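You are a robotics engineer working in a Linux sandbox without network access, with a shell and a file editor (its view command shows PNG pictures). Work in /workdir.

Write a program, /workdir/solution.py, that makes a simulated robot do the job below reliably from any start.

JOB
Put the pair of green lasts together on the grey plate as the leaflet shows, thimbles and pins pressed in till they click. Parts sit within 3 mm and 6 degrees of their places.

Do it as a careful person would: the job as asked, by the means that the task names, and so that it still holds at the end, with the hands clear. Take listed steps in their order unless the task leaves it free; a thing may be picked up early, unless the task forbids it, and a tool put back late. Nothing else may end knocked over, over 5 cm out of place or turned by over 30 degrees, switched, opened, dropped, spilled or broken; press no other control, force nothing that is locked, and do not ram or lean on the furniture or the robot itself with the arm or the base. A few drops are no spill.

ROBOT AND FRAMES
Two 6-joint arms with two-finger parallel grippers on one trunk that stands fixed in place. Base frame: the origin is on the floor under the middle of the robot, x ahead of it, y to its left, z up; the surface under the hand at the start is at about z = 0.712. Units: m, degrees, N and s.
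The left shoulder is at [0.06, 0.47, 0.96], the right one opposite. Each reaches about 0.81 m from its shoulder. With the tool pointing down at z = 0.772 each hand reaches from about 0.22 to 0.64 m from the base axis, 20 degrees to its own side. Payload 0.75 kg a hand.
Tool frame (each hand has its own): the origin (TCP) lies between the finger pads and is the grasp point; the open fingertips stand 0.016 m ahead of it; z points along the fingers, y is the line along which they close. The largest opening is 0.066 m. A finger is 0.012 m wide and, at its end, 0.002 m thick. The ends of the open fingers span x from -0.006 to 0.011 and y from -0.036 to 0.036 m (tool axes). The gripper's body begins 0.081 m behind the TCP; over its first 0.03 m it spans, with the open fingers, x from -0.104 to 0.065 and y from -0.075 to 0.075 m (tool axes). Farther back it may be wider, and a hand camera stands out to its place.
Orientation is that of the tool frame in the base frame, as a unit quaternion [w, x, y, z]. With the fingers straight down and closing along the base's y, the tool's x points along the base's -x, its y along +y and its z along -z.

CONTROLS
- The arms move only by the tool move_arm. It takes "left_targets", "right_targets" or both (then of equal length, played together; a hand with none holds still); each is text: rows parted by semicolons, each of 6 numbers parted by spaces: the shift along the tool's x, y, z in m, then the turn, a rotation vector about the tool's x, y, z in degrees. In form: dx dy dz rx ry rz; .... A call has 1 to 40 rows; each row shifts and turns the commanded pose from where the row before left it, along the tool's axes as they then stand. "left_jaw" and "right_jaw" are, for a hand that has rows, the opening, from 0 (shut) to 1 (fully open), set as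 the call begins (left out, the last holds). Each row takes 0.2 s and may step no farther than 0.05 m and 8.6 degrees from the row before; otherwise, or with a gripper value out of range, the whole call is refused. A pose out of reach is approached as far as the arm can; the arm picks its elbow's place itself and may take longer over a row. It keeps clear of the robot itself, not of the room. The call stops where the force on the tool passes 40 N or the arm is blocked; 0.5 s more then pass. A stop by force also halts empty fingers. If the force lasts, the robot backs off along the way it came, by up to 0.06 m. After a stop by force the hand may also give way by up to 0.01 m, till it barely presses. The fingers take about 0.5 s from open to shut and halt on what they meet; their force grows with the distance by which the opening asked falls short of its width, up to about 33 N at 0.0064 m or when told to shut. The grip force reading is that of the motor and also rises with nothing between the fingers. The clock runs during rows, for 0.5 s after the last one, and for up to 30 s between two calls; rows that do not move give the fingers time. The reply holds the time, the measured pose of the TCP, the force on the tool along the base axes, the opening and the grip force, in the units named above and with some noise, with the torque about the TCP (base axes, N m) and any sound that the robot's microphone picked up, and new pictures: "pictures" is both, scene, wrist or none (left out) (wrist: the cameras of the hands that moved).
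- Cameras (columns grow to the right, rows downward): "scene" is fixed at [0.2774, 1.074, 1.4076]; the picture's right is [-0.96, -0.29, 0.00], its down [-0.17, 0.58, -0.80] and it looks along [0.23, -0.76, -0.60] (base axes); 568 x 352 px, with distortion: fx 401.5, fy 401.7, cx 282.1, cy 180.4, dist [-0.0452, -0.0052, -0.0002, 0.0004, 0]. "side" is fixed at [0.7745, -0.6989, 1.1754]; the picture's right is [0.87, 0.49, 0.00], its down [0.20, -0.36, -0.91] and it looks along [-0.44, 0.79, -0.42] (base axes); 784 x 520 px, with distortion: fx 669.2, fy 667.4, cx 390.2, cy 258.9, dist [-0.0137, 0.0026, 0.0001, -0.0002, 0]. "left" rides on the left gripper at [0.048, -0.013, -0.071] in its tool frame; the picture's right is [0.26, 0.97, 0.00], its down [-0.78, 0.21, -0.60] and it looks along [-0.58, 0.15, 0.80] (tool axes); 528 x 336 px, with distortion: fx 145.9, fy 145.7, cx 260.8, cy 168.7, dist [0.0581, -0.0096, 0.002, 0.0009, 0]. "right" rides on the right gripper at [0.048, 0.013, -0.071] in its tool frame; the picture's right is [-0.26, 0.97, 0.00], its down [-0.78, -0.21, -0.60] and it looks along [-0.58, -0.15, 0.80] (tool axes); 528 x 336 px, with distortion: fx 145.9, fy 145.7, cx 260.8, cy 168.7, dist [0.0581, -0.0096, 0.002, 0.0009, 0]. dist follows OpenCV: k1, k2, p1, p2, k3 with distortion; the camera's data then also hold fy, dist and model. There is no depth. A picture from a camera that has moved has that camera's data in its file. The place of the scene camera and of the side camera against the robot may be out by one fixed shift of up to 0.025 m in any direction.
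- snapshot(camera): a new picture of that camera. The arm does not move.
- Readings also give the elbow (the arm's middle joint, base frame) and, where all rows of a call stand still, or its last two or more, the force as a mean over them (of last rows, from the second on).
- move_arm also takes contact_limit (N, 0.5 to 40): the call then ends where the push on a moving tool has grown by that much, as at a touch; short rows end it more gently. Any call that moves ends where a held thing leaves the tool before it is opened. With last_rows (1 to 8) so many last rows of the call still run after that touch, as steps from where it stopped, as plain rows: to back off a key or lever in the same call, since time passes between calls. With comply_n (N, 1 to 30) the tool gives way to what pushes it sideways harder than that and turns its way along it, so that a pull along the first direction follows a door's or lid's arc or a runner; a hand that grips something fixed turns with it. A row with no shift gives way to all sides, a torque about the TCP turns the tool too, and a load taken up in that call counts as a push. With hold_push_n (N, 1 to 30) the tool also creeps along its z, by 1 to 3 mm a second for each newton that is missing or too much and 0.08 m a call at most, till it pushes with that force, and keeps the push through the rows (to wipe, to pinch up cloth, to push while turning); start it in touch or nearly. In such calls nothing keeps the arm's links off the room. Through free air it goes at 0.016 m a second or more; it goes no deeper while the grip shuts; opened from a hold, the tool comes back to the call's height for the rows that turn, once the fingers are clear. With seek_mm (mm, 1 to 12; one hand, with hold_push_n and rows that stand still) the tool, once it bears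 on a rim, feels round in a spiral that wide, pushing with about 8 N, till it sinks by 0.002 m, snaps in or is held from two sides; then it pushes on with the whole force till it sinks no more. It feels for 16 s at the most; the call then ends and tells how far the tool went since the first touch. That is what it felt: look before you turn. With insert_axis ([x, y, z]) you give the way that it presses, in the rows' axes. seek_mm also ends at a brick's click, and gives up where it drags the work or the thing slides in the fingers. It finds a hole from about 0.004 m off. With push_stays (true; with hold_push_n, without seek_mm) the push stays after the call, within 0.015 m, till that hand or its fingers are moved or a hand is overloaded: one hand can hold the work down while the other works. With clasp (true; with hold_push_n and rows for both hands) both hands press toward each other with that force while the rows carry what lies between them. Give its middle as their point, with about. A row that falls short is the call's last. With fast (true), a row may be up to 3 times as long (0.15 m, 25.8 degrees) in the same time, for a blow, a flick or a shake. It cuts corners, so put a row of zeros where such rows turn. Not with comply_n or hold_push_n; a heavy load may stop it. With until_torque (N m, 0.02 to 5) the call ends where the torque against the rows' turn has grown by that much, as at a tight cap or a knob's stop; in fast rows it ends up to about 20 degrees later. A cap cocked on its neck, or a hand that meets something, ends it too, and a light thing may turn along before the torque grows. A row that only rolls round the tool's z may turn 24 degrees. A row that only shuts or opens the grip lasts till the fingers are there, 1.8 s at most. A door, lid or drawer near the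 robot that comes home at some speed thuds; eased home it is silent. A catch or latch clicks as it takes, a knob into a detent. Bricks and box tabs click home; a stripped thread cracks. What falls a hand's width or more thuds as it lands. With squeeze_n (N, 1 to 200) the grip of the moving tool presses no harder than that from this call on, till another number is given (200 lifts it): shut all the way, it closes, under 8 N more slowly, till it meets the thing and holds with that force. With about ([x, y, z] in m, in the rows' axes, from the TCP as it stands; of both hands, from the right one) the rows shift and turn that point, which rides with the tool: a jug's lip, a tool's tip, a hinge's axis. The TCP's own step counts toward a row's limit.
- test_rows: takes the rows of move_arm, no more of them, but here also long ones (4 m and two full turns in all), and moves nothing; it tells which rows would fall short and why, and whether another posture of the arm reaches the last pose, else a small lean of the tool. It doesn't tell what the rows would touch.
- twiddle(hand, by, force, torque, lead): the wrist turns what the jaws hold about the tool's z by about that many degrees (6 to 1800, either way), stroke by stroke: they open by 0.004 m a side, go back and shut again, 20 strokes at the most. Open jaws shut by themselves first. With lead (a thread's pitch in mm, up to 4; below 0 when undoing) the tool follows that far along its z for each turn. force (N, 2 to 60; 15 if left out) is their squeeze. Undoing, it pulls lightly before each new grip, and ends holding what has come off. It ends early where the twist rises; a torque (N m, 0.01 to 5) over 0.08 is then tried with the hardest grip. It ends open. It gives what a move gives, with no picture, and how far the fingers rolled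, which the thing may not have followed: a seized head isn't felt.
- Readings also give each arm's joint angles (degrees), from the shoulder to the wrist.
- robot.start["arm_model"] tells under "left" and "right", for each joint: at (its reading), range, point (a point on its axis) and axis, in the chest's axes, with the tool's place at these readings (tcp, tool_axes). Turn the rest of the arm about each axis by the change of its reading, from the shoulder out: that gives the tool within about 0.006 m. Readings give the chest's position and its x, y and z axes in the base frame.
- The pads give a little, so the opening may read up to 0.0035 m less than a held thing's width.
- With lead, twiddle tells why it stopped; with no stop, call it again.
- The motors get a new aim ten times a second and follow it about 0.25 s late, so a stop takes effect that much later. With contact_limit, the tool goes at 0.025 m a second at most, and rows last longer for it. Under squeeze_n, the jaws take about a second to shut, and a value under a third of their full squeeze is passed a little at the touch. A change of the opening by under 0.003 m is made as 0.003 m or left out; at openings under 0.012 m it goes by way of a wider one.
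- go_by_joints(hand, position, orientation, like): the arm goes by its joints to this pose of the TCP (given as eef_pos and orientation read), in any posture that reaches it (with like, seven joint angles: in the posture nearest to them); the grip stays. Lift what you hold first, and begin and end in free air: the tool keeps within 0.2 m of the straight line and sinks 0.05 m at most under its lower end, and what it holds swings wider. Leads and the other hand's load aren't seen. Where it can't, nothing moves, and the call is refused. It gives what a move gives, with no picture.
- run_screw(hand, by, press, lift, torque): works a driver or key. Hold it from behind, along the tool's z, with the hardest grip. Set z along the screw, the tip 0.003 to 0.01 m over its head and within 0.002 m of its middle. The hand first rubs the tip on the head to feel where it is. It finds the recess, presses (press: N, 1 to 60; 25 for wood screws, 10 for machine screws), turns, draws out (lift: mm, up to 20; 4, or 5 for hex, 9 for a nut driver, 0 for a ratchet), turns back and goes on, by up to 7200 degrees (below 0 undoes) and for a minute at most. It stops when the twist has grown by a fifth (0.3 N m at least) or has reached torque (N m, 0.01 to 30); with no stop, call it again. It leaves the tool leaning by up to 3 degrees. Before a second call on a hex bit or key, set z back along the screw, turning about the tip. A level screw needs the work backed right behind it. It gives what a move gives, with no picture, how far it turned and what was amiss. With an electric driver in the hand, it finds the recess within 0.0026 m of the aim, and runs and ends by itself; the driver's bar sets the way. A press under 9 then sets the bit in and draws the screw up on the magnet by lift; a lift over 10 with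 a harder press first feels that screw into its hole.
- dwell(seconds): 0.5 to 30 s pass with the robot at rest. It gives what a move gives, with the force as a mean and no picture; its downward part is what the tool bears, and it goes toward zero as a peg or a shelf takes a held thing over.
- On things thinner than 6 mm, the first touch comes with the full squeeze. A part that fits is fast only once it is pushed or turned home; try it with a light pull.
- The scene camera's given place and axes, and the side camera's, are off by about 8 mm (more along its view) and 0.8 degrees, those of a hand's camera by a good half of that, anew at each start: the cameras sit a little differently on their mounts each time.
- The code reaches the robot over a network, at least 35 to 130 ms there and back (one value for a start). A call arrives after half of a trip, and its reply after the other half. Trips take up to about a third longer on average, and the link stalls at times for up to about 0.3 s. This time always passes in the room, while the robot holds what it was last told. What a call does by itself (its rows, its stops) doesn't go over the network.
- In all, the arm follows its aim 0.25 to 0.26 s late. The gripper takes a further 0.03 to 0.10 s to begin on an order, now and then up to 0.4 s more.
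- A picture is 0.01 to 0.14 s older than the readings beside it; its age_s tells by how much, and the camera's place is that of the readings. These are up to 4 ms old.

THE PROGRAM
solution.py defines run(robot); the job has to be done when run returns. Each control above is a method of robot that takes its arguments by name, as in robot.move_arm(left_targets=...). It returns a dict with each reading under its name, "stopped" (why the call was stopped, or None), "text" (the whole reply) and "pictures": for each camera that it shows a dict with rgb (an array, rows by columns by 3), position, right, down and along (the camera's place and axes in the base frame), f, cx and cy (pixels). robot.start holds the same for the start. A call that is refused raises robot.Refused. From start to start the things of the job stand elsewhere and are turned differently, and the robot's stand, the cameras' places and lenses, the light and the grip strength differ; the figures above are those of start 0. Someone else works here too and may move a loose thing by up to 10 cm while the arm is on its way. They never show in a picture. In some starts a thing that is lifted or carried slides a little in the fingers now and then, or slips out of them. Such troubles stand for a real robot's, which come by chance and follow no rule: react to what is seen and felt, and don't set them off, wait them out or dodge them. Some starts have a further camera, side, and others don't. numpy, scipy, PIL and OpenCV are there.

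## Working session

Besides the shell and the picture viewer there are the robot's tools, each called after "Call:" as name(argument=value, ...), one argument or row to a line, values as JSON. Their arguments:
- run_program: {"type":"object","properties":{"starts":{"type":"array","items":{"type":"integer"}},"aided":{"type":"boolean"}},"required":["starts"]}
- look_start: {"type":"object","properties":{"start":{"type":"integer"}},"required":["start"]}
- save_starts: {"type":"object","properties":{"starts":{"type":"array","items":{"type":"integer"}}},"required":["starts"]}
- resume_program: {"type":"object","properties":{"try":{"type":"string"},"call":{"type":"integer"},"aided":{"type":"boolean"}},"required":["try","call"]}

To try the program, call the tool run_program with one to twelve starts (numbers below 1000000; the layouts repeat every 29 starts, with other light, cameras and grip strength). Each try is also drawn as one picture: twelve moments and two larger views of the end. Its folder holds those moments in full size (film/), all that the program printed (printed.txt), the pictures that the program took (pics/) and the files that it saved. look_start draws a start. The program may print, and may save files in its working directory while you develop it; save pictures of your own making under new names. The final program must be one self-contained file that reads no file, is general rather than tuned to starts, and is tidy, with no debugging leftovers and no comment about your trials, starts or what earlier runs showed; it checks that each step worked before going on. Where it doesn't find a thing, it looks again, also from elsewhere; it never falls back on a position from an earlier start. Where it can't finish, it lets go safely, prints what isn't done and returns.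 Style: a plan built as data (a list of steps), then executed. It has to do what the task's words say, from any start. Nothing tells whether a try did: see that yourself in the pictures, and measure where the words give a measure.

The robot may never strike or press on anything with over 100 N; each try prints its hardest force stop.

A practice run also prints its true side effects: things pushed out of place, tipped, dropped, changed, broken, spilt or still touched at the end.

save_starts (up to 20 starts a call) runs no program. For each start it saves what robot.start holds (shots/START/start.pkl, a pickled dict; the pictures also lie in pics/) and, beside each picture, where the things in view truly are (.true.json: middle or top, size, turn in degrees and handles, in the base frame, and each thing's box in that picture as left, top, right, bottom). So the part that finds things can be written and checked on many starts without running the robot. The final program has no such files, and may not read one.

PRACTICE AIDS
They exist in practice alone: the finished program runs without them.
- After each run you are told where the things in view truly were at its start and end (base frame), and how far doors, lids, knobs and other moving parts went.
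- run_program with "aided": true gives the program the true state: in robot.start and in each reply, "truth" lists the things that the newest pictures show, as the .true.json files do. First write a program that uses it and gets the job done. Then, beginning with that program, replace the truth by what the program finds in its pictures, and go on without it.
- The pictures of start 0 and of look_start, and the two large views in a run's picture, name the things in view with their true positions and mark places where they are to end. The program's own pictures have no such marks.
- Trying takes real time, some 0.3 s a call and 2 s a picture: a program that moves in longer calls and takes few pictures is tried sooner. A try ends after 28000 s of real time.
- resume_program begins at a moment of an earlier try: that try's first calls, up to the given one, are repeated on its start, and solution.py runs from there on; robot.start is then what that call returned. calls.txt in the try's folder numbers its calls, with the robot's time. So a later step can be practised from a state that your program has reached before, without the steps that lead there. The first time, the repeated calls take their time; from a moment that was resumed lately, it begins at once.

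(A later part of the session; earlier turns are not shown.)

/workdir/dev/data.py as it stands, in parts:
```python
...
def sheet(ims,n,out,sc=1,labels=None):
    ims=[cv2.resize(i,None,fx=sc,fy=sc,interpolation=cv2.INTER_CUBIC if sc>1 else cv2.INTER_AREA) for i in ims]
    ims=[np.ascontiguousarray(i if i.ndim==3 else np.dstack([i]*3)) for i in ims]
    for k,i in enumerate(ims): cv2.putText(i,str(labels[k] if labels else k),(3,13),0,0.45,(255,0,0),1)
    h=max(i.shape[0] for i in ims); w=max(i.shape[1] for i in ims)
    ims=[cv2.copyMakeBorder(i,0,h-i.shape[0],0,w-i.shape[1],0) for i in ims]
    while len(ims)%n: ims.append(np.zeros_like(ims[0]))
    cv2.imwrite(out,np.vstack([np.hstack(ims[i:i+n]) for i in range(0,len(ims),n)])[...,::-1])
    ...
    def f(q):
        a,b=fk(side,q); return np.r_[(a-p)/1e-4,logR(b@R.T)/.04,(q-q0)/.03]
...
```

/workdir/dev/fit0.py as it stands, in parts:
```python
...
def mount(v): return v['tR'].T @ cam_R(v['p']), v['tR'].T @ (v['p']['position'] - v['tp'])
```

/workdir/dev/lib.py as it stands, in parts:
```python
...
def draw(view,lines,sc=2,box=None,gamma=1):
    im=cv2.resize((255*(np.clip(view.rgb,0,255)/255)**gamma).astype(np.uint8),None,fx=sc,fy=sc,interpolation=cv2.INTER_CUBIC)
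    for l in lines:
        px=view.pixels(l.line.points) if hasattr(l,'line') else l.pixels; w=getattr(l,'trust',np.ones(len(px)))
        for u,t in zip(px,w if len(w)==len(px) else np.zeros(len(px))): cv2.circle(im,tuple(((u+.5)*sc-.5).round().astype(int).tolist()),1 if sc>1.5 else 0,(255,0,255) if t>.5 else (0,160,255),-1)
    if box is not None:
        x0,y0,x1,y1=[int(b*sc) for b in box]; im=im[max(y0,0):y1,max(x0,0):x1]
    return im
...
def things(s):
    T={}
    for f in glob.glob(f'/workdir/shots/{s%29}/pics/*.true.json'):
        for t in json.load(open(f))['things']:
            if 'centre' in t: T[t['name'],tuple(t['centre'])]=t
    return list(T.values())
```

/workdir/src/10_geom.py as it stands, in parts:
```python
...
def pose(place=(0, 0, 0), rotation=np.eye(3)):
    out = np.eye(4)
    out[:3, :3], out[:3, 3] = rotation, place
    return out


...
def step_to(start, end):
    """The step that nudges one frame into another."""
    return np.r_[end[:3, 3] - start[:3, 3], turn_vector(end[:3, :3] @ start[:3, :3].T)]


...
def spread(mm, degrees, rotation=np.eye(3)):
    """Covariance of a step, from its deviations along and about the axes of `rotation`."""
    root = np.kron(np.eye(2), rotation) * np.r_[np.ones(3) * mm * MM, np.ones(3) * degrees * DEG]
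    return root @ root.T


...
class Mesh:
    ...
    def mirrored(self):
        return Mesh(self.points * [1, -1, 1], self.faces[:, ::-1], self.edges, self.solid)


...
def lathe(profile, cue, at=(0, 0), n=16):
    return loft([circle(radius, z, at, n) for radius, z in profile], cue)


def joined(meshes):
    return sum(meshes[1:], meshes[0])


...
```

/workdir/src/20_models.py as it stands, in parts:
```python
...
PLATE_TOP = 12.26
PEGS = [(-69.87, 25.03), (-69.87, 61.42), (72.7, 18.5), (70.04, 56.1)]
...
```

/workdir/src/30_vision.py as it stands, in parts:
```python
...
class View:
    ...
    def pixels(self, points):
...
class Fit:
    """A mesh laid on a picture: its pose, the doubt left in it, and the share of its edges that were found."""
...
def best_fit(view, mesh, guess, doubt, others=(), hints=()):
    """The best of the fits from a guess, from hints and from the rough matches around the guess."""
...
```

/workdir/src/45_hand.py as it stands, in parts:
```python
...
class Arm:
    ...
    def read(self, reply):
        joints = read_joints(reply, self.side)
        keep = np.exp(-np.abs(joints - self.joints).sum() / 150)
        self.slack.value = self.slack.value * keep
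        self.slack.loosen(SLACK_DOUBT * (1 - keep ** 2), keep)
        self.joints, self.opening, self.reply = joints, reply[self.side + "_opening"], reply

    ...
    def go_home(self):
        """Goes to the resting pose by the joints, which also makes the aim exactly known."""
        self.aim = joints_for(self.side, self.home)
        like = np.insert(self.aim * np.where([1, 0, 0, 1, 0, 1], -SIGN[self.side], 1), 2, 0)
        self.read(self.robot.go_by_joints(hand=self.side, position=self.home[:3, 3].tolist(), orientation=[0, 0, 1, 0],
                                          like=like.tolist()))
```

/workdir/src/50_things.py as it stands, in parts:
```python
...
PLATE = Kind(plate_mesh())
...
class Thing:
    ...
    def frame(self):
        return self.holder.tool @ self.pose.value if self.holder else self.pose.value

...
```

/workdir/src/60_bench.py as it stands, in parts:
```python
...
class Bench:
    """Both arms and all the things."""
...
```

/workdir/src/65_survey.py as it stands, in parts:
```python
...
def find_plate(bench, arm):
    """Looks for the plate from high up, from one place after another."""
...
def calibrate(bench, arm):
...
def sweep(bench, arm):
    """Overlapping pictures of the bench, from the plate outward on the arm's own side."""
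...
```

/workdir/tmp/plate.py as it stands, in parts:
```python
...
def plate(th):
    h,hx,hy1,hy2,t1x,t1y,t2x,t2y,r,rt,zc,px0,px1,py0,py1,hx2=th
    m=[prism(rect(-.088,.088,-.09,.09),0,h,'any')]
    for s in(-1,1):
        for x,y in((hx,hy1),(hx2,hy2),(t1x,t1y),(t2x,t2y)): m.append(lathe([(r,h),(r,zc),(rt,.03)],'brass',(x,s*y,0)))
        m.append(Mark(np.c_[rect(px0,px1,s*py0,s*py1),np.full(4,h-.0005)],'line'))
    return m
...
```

```bash
cd /workdir; cat >> dev/lib.py <<'E'
def load(run):
    L=[]
    with open(f'/workdir/runs/{run}/log.pkl','rb') as f:
        try:
            while True: L.append(pickle.load(f))
        except EOFError: pass
    return L
class End(BaseException): pass
class Replay:
    class Refused(Exception): pass
    def __init__(s,run): s.L=load(run); s.start=s.L[0][2]; s.n=0; s.truth=s.start.get('truth')
    def __getattr__(s,name):
        if name.startswith('__'): raise AttributeError(name)
        def call(**kw):
            pic=bool(kw.get('pictures'))
            if s.n+1>=len(s.L): raise End()
            if not pic and s.L[s.n+1][1].get('pictures'): return s.L[s.n][2]
            s.n+=1
            while pic and not s.L[s.n][1].get('pictures'):
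                s.n+=1
                if s.n>=len(s.L): raise End()
            s.truth=s.L[s.n][2].get('truth') or s.truth
            return s.L[s.n][2]
        return call
E
cat > tmp/r1.py <<'E'
exec(open('/workdir/dev/lib.py').read())
ims=[]; verbose=len(sys.argv)==2
_s=Bench.sight; INN=[]
def sight(self,view,arm,thing,hints=()):
    F=thing.frame; f=_s(self,view,arm,thing,hints)
    if f and f.count:
        d=step_to(F,f.frame)*[1e3,1e3,1e3,57.3,57.3,57.3]; INN.append((arm.side,f.surprise,f.worth,f.weakest,f.sound,*d))
        if verbose: print(arm.side,len(ims),f.count,f'w{f.worth:.2f} k{f.weakest:.2f} s{f.surprise:.1f}',d)
    ims.append(draw(view,[f] if f and f.count else [],1)); return f
Bench.sight=sight
for run in sys.argv[1:]:
    b=Bench(Replay(run)); INN.clear()
    for a in b.arms.values(): a.go_home()
    for a in b.arms.values():
        find_plate(b,a); calibrate(b,a); sweep(b,a)
    for a in b.arms.values(): print(run,a.side,a.offsets.value,np.sqrt(np.diag(a.offsets.doubt)),a.mount.value[:3,3]*1e3)
    print('  surprise',np.array([i[1] for i in INN]).round(0),'worth',np.array([i[2] for i in INN]).min().round(2),b.plate.frame[:2,3]*1e3,np.sqrt(np.diag(b.plate.pose.doubt))*1e3)
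if verbose: sheet(ims[:20],4,'tmp/a.png',.8)
E
python3 tmp/r1.py 012_start19
```

```text
left 0 395 w0.67 k0.64 s0.1 [ 0.01 -0.02 -1.32  0.52  0.53  0.01]
left 1 447 w0.67 k0.64 s18.8 [-9.77 -5.37 -3.63  2.04 -1.12 -2.  ]
left 2 579 w0.72 k0.58 s4.0 [-3.47 -1.81  1.09 -0.33  0.13 -0.51]
left 3 620 w0.54 k0.44 s31.3 [ 4.04  1.78  3.84  0.97  0.65 -0.23]
left 4 441 w0.57 k0.17 s9.7 [-4.33 -0.88 -0.49 -0.09  0.83 -0.15]
left 5 643 w0.60 k0.54 s17.6 [ 1.23  1.41  1.24  1.   -0.14 -0.15]
left 6 532 w0.56 k0.55 s16.9 [0.98 0.65 2.54 0.87 0.23 0.07]
left 7 387 w0.62 k0.58 s11.3 [ 1.4   2.8   1.46  0.55 -0.21  0.27]
left 8 251 w0.75 k0.71 s4.3 [ 1.51  1.75  1.25 -0.03 -0.28 -0.18]
left 9 252 w0.72 k0.74 s3.7 [ 1.94  0.33 -0.51 -0.23 -0.2  -0.06]
left 10 264 w0.66 k0.68 s0.7 [ 0.23 -0.89 -0.93  0.12  0.16 -0.11]
right 11 357 w0.75 k0.74 s3.0 [-5.64  8.12 -0.53  0.77  0.67 -3.31]
right 12 516 w0.64 k0.59 s18.6 [ 0.27 -3.47  4.98 -1.61 -0.53 -0.63]
right 13 559 w0.70 k0.61 s15.1 [ 6.15 -0.8  -2.82  0.05 -0.72 -0.51]
right 14 524 w0.71 k0.68 s6.4 [-3.69 -3.22 -3.91 -0.49  0.53 -0.03]
right 15 460 w0.60 k0.47 s13.3 [-0.3   1.58  4.6   0.53  0.27 -0.45]
right 16 559 w0.79 k0.75 s8.7 [ 1.57 -2.08 -2.68 -0.12 -0.48  0.12]
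right 17 511 w0.65 k0.61 s2.3 [-0.32  0.23 -0.29  0.1   0.37  0.27]
right 18 398 w0.73 k0.74 s0.9 [ 0.11 -0.5  -0.3  -0.23 -0.05 -0.17]
right 19 319 w0.75 k0.76 s1.8 [ 0.38 -0.47  0.35 -0.08 -0.21  0.37]
right 20 315 w0.73 k0.74 s1.6 [-0.4   0.38  1.04 -0.18 -0.09  0.18]
right 21 283 w0.71 k0.70 s1.6 [-0.69  0.52  0.36 -0.21 -0.3   0.01]
012_start19 left [ 1.08 -0.36  0.5  -2.5  -1.66 -0.44] [0.2  0.25 0.4  0.18 0.23 0.33] [ 48.08 -18.84 -68.24]
012_start19 right [-0.51  0.05 -0.1   0.06  0.44 -3.91] [0.2  0.22 0.38 0.18 0.2  0.31] [ 46.13  10.17 -74.57]
  surprise [ 0. 19.  4. 31. 10. 18. 17. 11.  4.  4.  1.  3. 19. 15.  6. 13.  9.  2.  1.  2.  2.  2.] worth 0.54 [307.56  67.63] [1.89 1.34 0.15 1.76 1.92 3.58]
```

View /workdir/tmp/a.png

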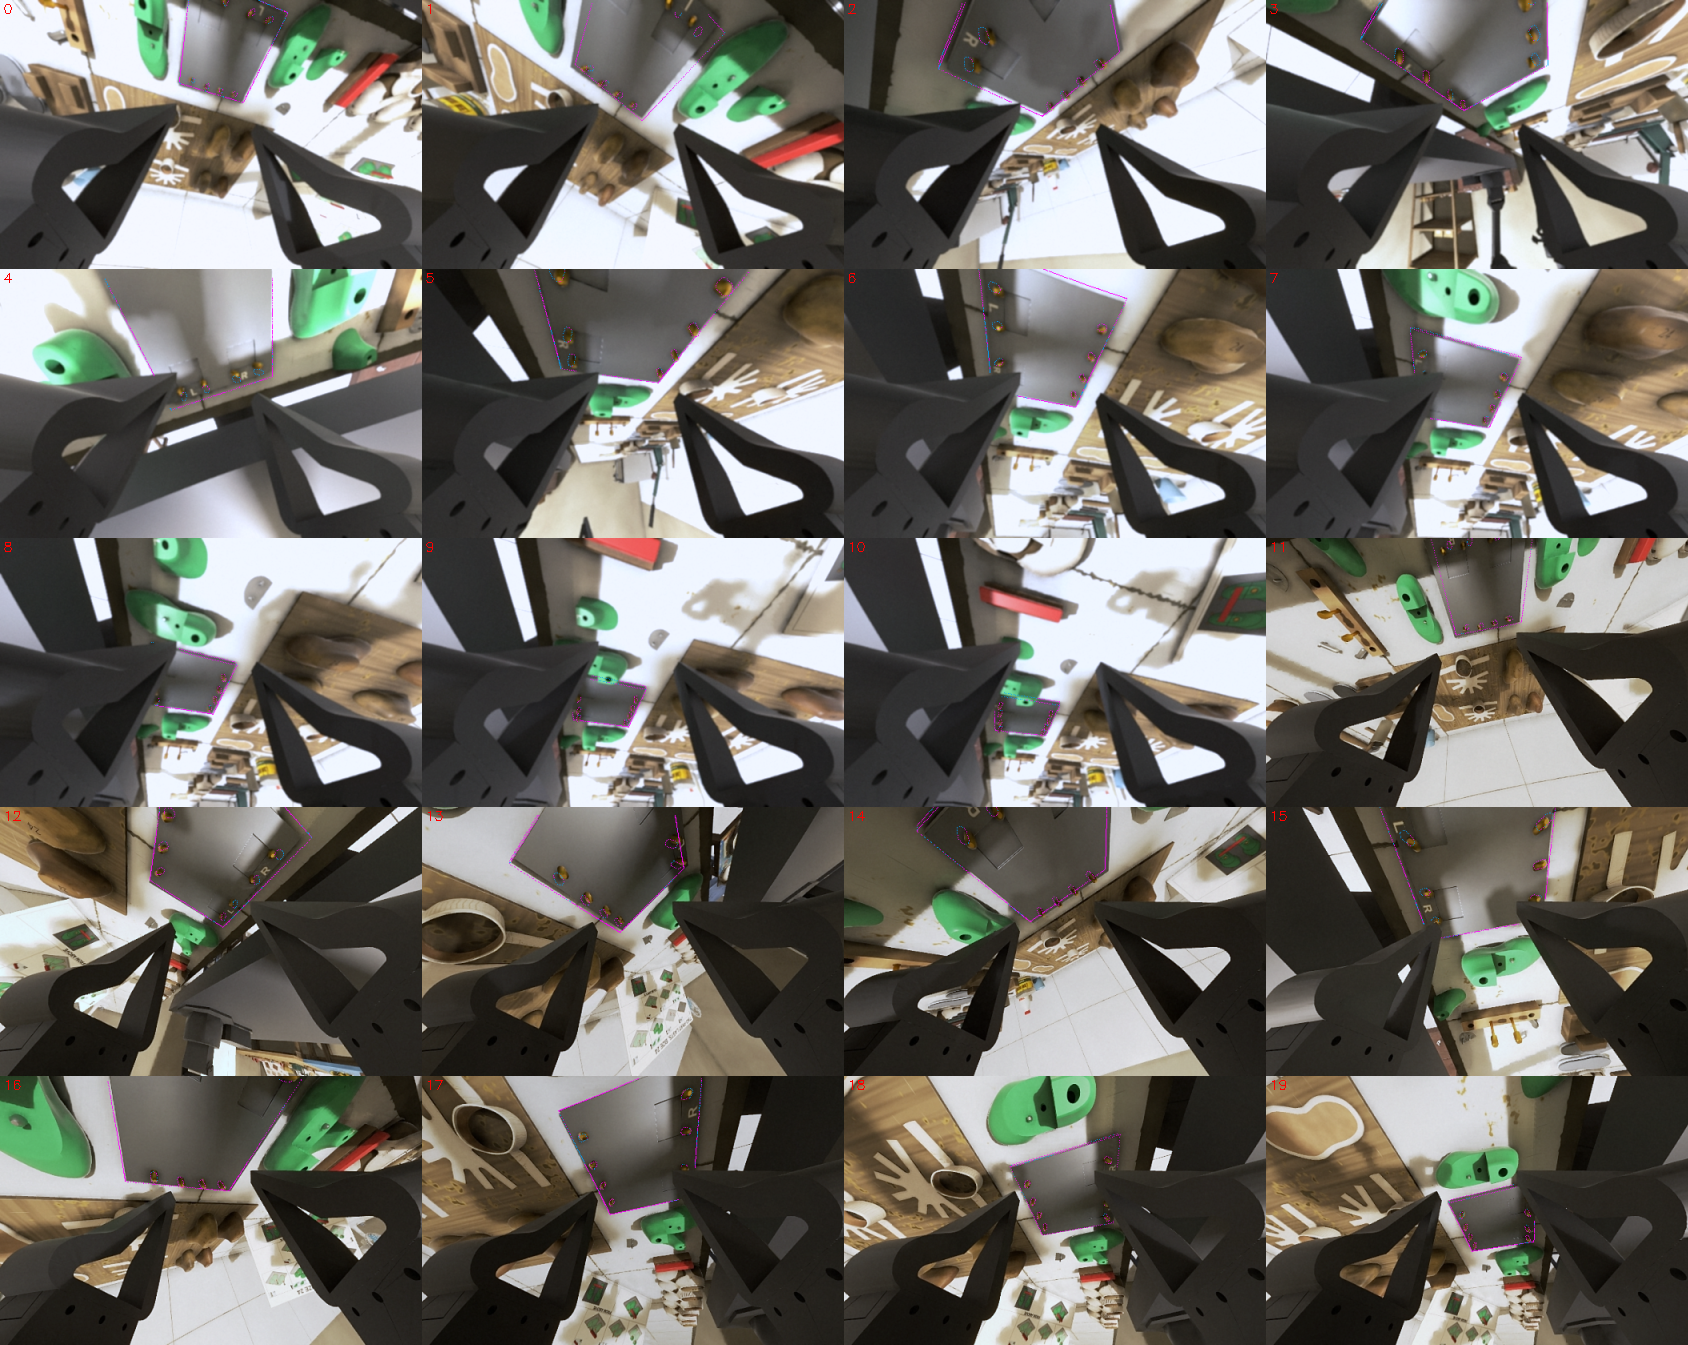

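```bash
cd /workdir; python3 - <<'E'
s=open('dev/lib.py').read()
s=s.replace("px=view.pixels(l.line.points) if hasattr(l,'line') else l.pixels;","px=l.line.pixels if hasattr(l,'line') else l.pixels;")
open('dev/lib.py','w').write(s)
E
sed -i 's/sheet(ims\[:20\],4,.tmp\/a.png.,.8)/sheet([ims[i][:190,80:480] for i in (1,2,3,4,5,6,12,13,14,15)],2,"tmp\/a.png",2)/' tmp/r1.py; python3 tmp/r1.py 012_start19 >/dev/null
```

```text
(no output)
```

View /workdir/tmp/a.png

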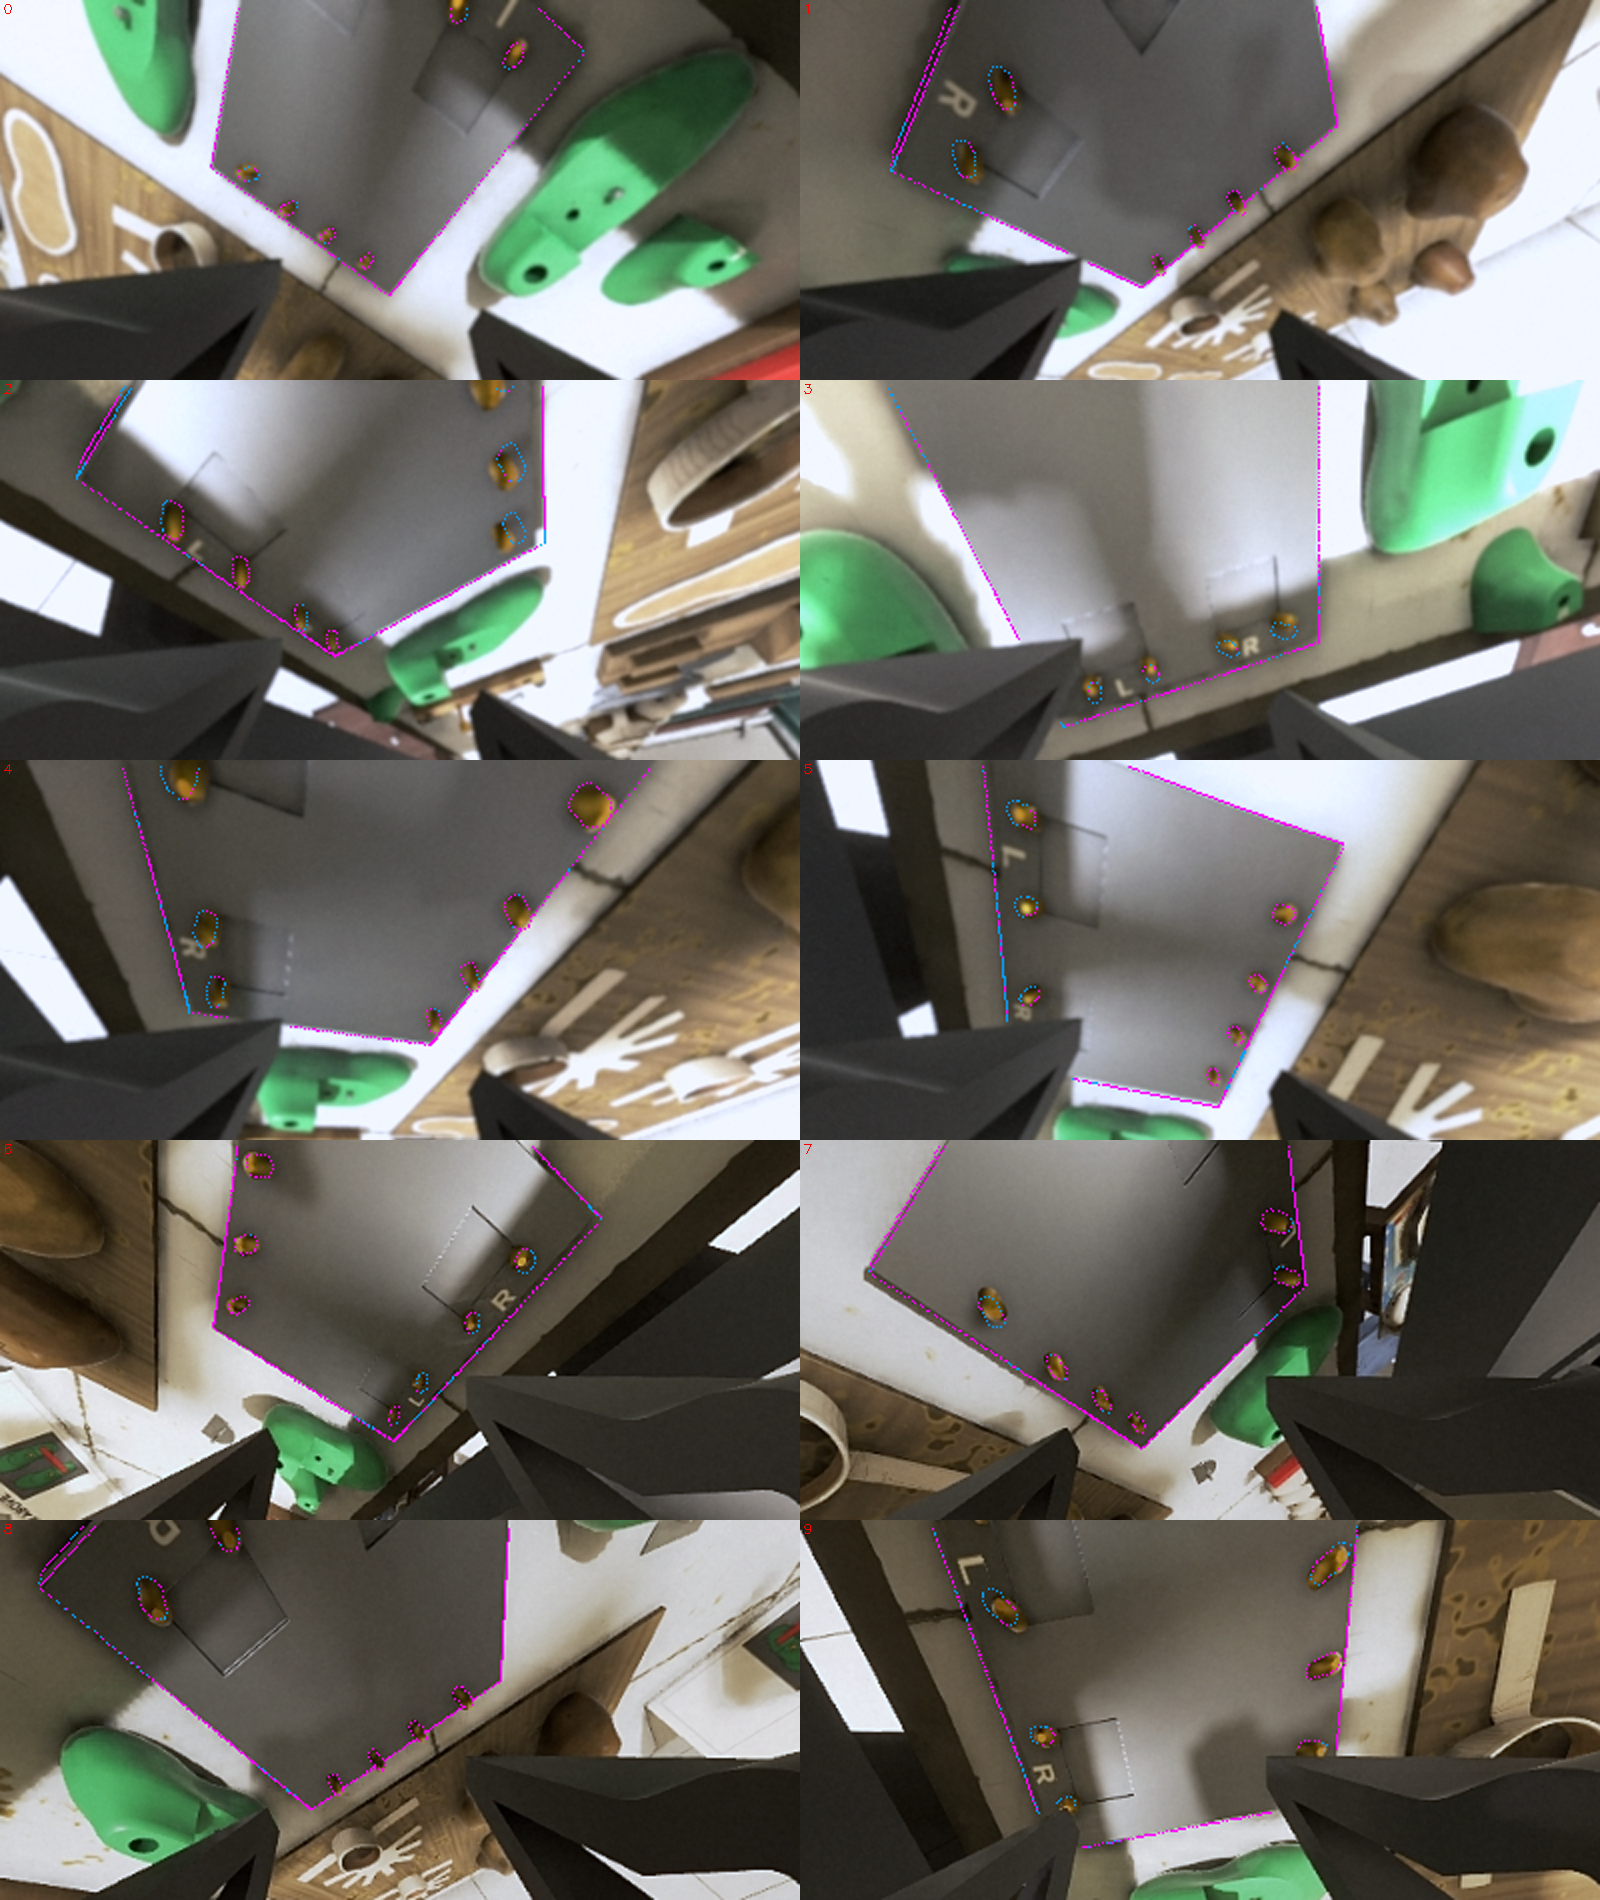

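```bash
cd /workdir; cat > tmp/t.py <<'E'
exec(open('/workdir/dev/lib.py').read())
S={}
for s in range(29):
    for t in things(s):
        if 'size' in t and any(k in t['name'] for k in('plate','body','block','thimble','pin','tie')): S.setdefault(t['name'],set()).add(tuple(t['size']))
print(S)
pegs=joined([lathe([(3.89, PLATE_TOP), (3.89, 25.94), (2.09, 30)], "brass", at, 10) for at in PEGS]); pegs=pegs+pegs.mirrored()
ims=[];_s=Bench.sight
def sight(self,view,arm,thing,hints=()):
    F=thing.frame; g=best_fit(view,pegs,F,spread(6,1.5)); 
    h=Fit(view,PLATE.mesh,g.frame,spread(.01,.01),blurs=(.7,)); ims.append(draw(view,[h],2)[:380,160:960]); 
    f=_s(self,view,arm,thing,hints); print(len(ims)-1,round(g.quality,2),round(h.quality,2),round(f.quality,2),step_to(g.frame,f.frame)*[1e3,1e3,1e3,57.3,57.3,57.3]); return f
Bench.sight=sight
b=Bench(Replay('012_start19'))
for a in b.arms.values(): a.go_home()
for a in b.arms.values():
    find_plate(b,a); calibrate(b,a); sweep(b,a)
sheet([ims[i] for i in (2,3,5,13,14,15)],2,"tmp/a.png")
E
python3 tmp/t.py
```

```text
{'heel plate': {(0.032, 0.04, 0.013)}, 'left last body': {(0.145, 0.06, 0.063)}, 'left instep block': {(0.062, 0.047, 0.031)}, 'right last body': {(0.145, 0.06, 0.063)}, 'right instep block': {(0.062, 0.047, 0.031)}, 'pair tie': {(0.108, 0.016, 0.036)}, 'steel thimble': {(0.016, 0.016, 0.032)}, 'brass pin': {(0.013, 0.013, 0.059)}, 'pairing plate': {(0.18, 0.176, 0.03)}, 'pin rack': {(0.03, 0.17, 0.022)}, 'tie rest': {(0.11, 0.026, 0.022)}}
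0 0.79 0.57 0.7 [ 2.72  1.15 -1.51  0.07  1.14  1.4 ]
1 0.73 0.57 0.75 [ 0.43  1.03 -2.15  0.92 -0.99  0.33]
2 0.8 0.64 0.75 [-2.43  0.88  1.35  0.41  0.96 -0.35]
3 0.71 0.52 0.67 [ 4.77  4.29  4.49  1.52  1.1  -0.11]
4 0.77 0.61 0.66 [-5.76 -0.23 -0.22  0.34  0.09 -0.48]
5 0.76 0.64 0.68 [-2.06  0.67  1.43  0.83 -0.34  0.26]
6 0.74 0.49 0.63 [-1.24  0.68  3.6   0.95  0.55 -0.06]
7 0.82 0.49 0.68 [-0.84  3.21  1.78  1.69 -0.77  0.73]
8 0.8 0.65 0.8 [-1.72  5.51  3.45  0.93 -0.46  0.66]
9 0.79 0.7 0.76 [-0.26  3.   -0.13  0.16 -0.4   0.2 ]
10 0.73 0.68 0.69 [-0.41  0.3  -1.17 -0.19  0.29  0.13]
11 0.78 0.77 0.78 [ 0.44  0.01  1.11  0.01 -0.13  0.02]
12 0.77 0.66 0.72 [-2.16 -1.53  4.41 -1.55 -0.65 -0.55]
13 0.77 0.66 0.77 [ 1.05 -0.42  1.9  -1.51  0.94  1.06]
14 0.77 0.69 0.74 [-2.1   0.66  2.42 -0.42  1.33 -0.55]
15 0.78 0.64 0.67 [-1.63  1.21  4.91  1.37  0.98 -0.2 ]
16 0.84 0.76 0.84 [ 0.5   0.47  0.03 -0.37  0.56  0.38]
17 0.75 0.66 0.68 [-0.23 -0.05  1.46 -1.77  0.77  0.39]
18 0.82 0.71 0.74 [-0.16 -0.89  1.07 -1.47  0.07 -0.01]
19 0.81 0.75 0.78 [ 0.5  -1.77  1.58 -0.45  0.56  0.79]
20 0.8 0.74 0.76 [-0.21 -1.99  1.55 -1.17  0.3   0.26]
21 0.77 0.73 0.74 [-0.21 -2.03  0.26 -0.57 -0.08  0.2 ]Traceback (most recent call last):
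  File "/workdir/tmp/t.py", line 17, in <module>
    find_plate(b,a); calibrate(b,a); sweep(b,a)
                                     ~~~~~^^^^^
  File "/workdir/src/65_survey.py", line 44, in sweep
    views.append(bench.look(arm)[0])
                 ~~~~~~~~~~^^^^^
  File "/workdir/src/60_bench.py", line 86, in look
    return view, {thing: self.sight(view, arm, thing) for thing in order}
                         ~~~~~~~~~~^^^^^^^^^^^^^^^^^^
  File "/workdir/tmp/t.py", line 12, in sight
    f=_s(self,view,arm,thing,hints); print(len(ims)-1,round(g.quality,2),round(h.quality,2),round(f.quality,2),step_to(g.frame,f.frame)*[1e3,1e3,1e3,57.3,57.3,57.3]); return f
                                                                                                  ^^^^^^^^^
AttributeError: 'NoneType' object has no attribute 'quality'
```

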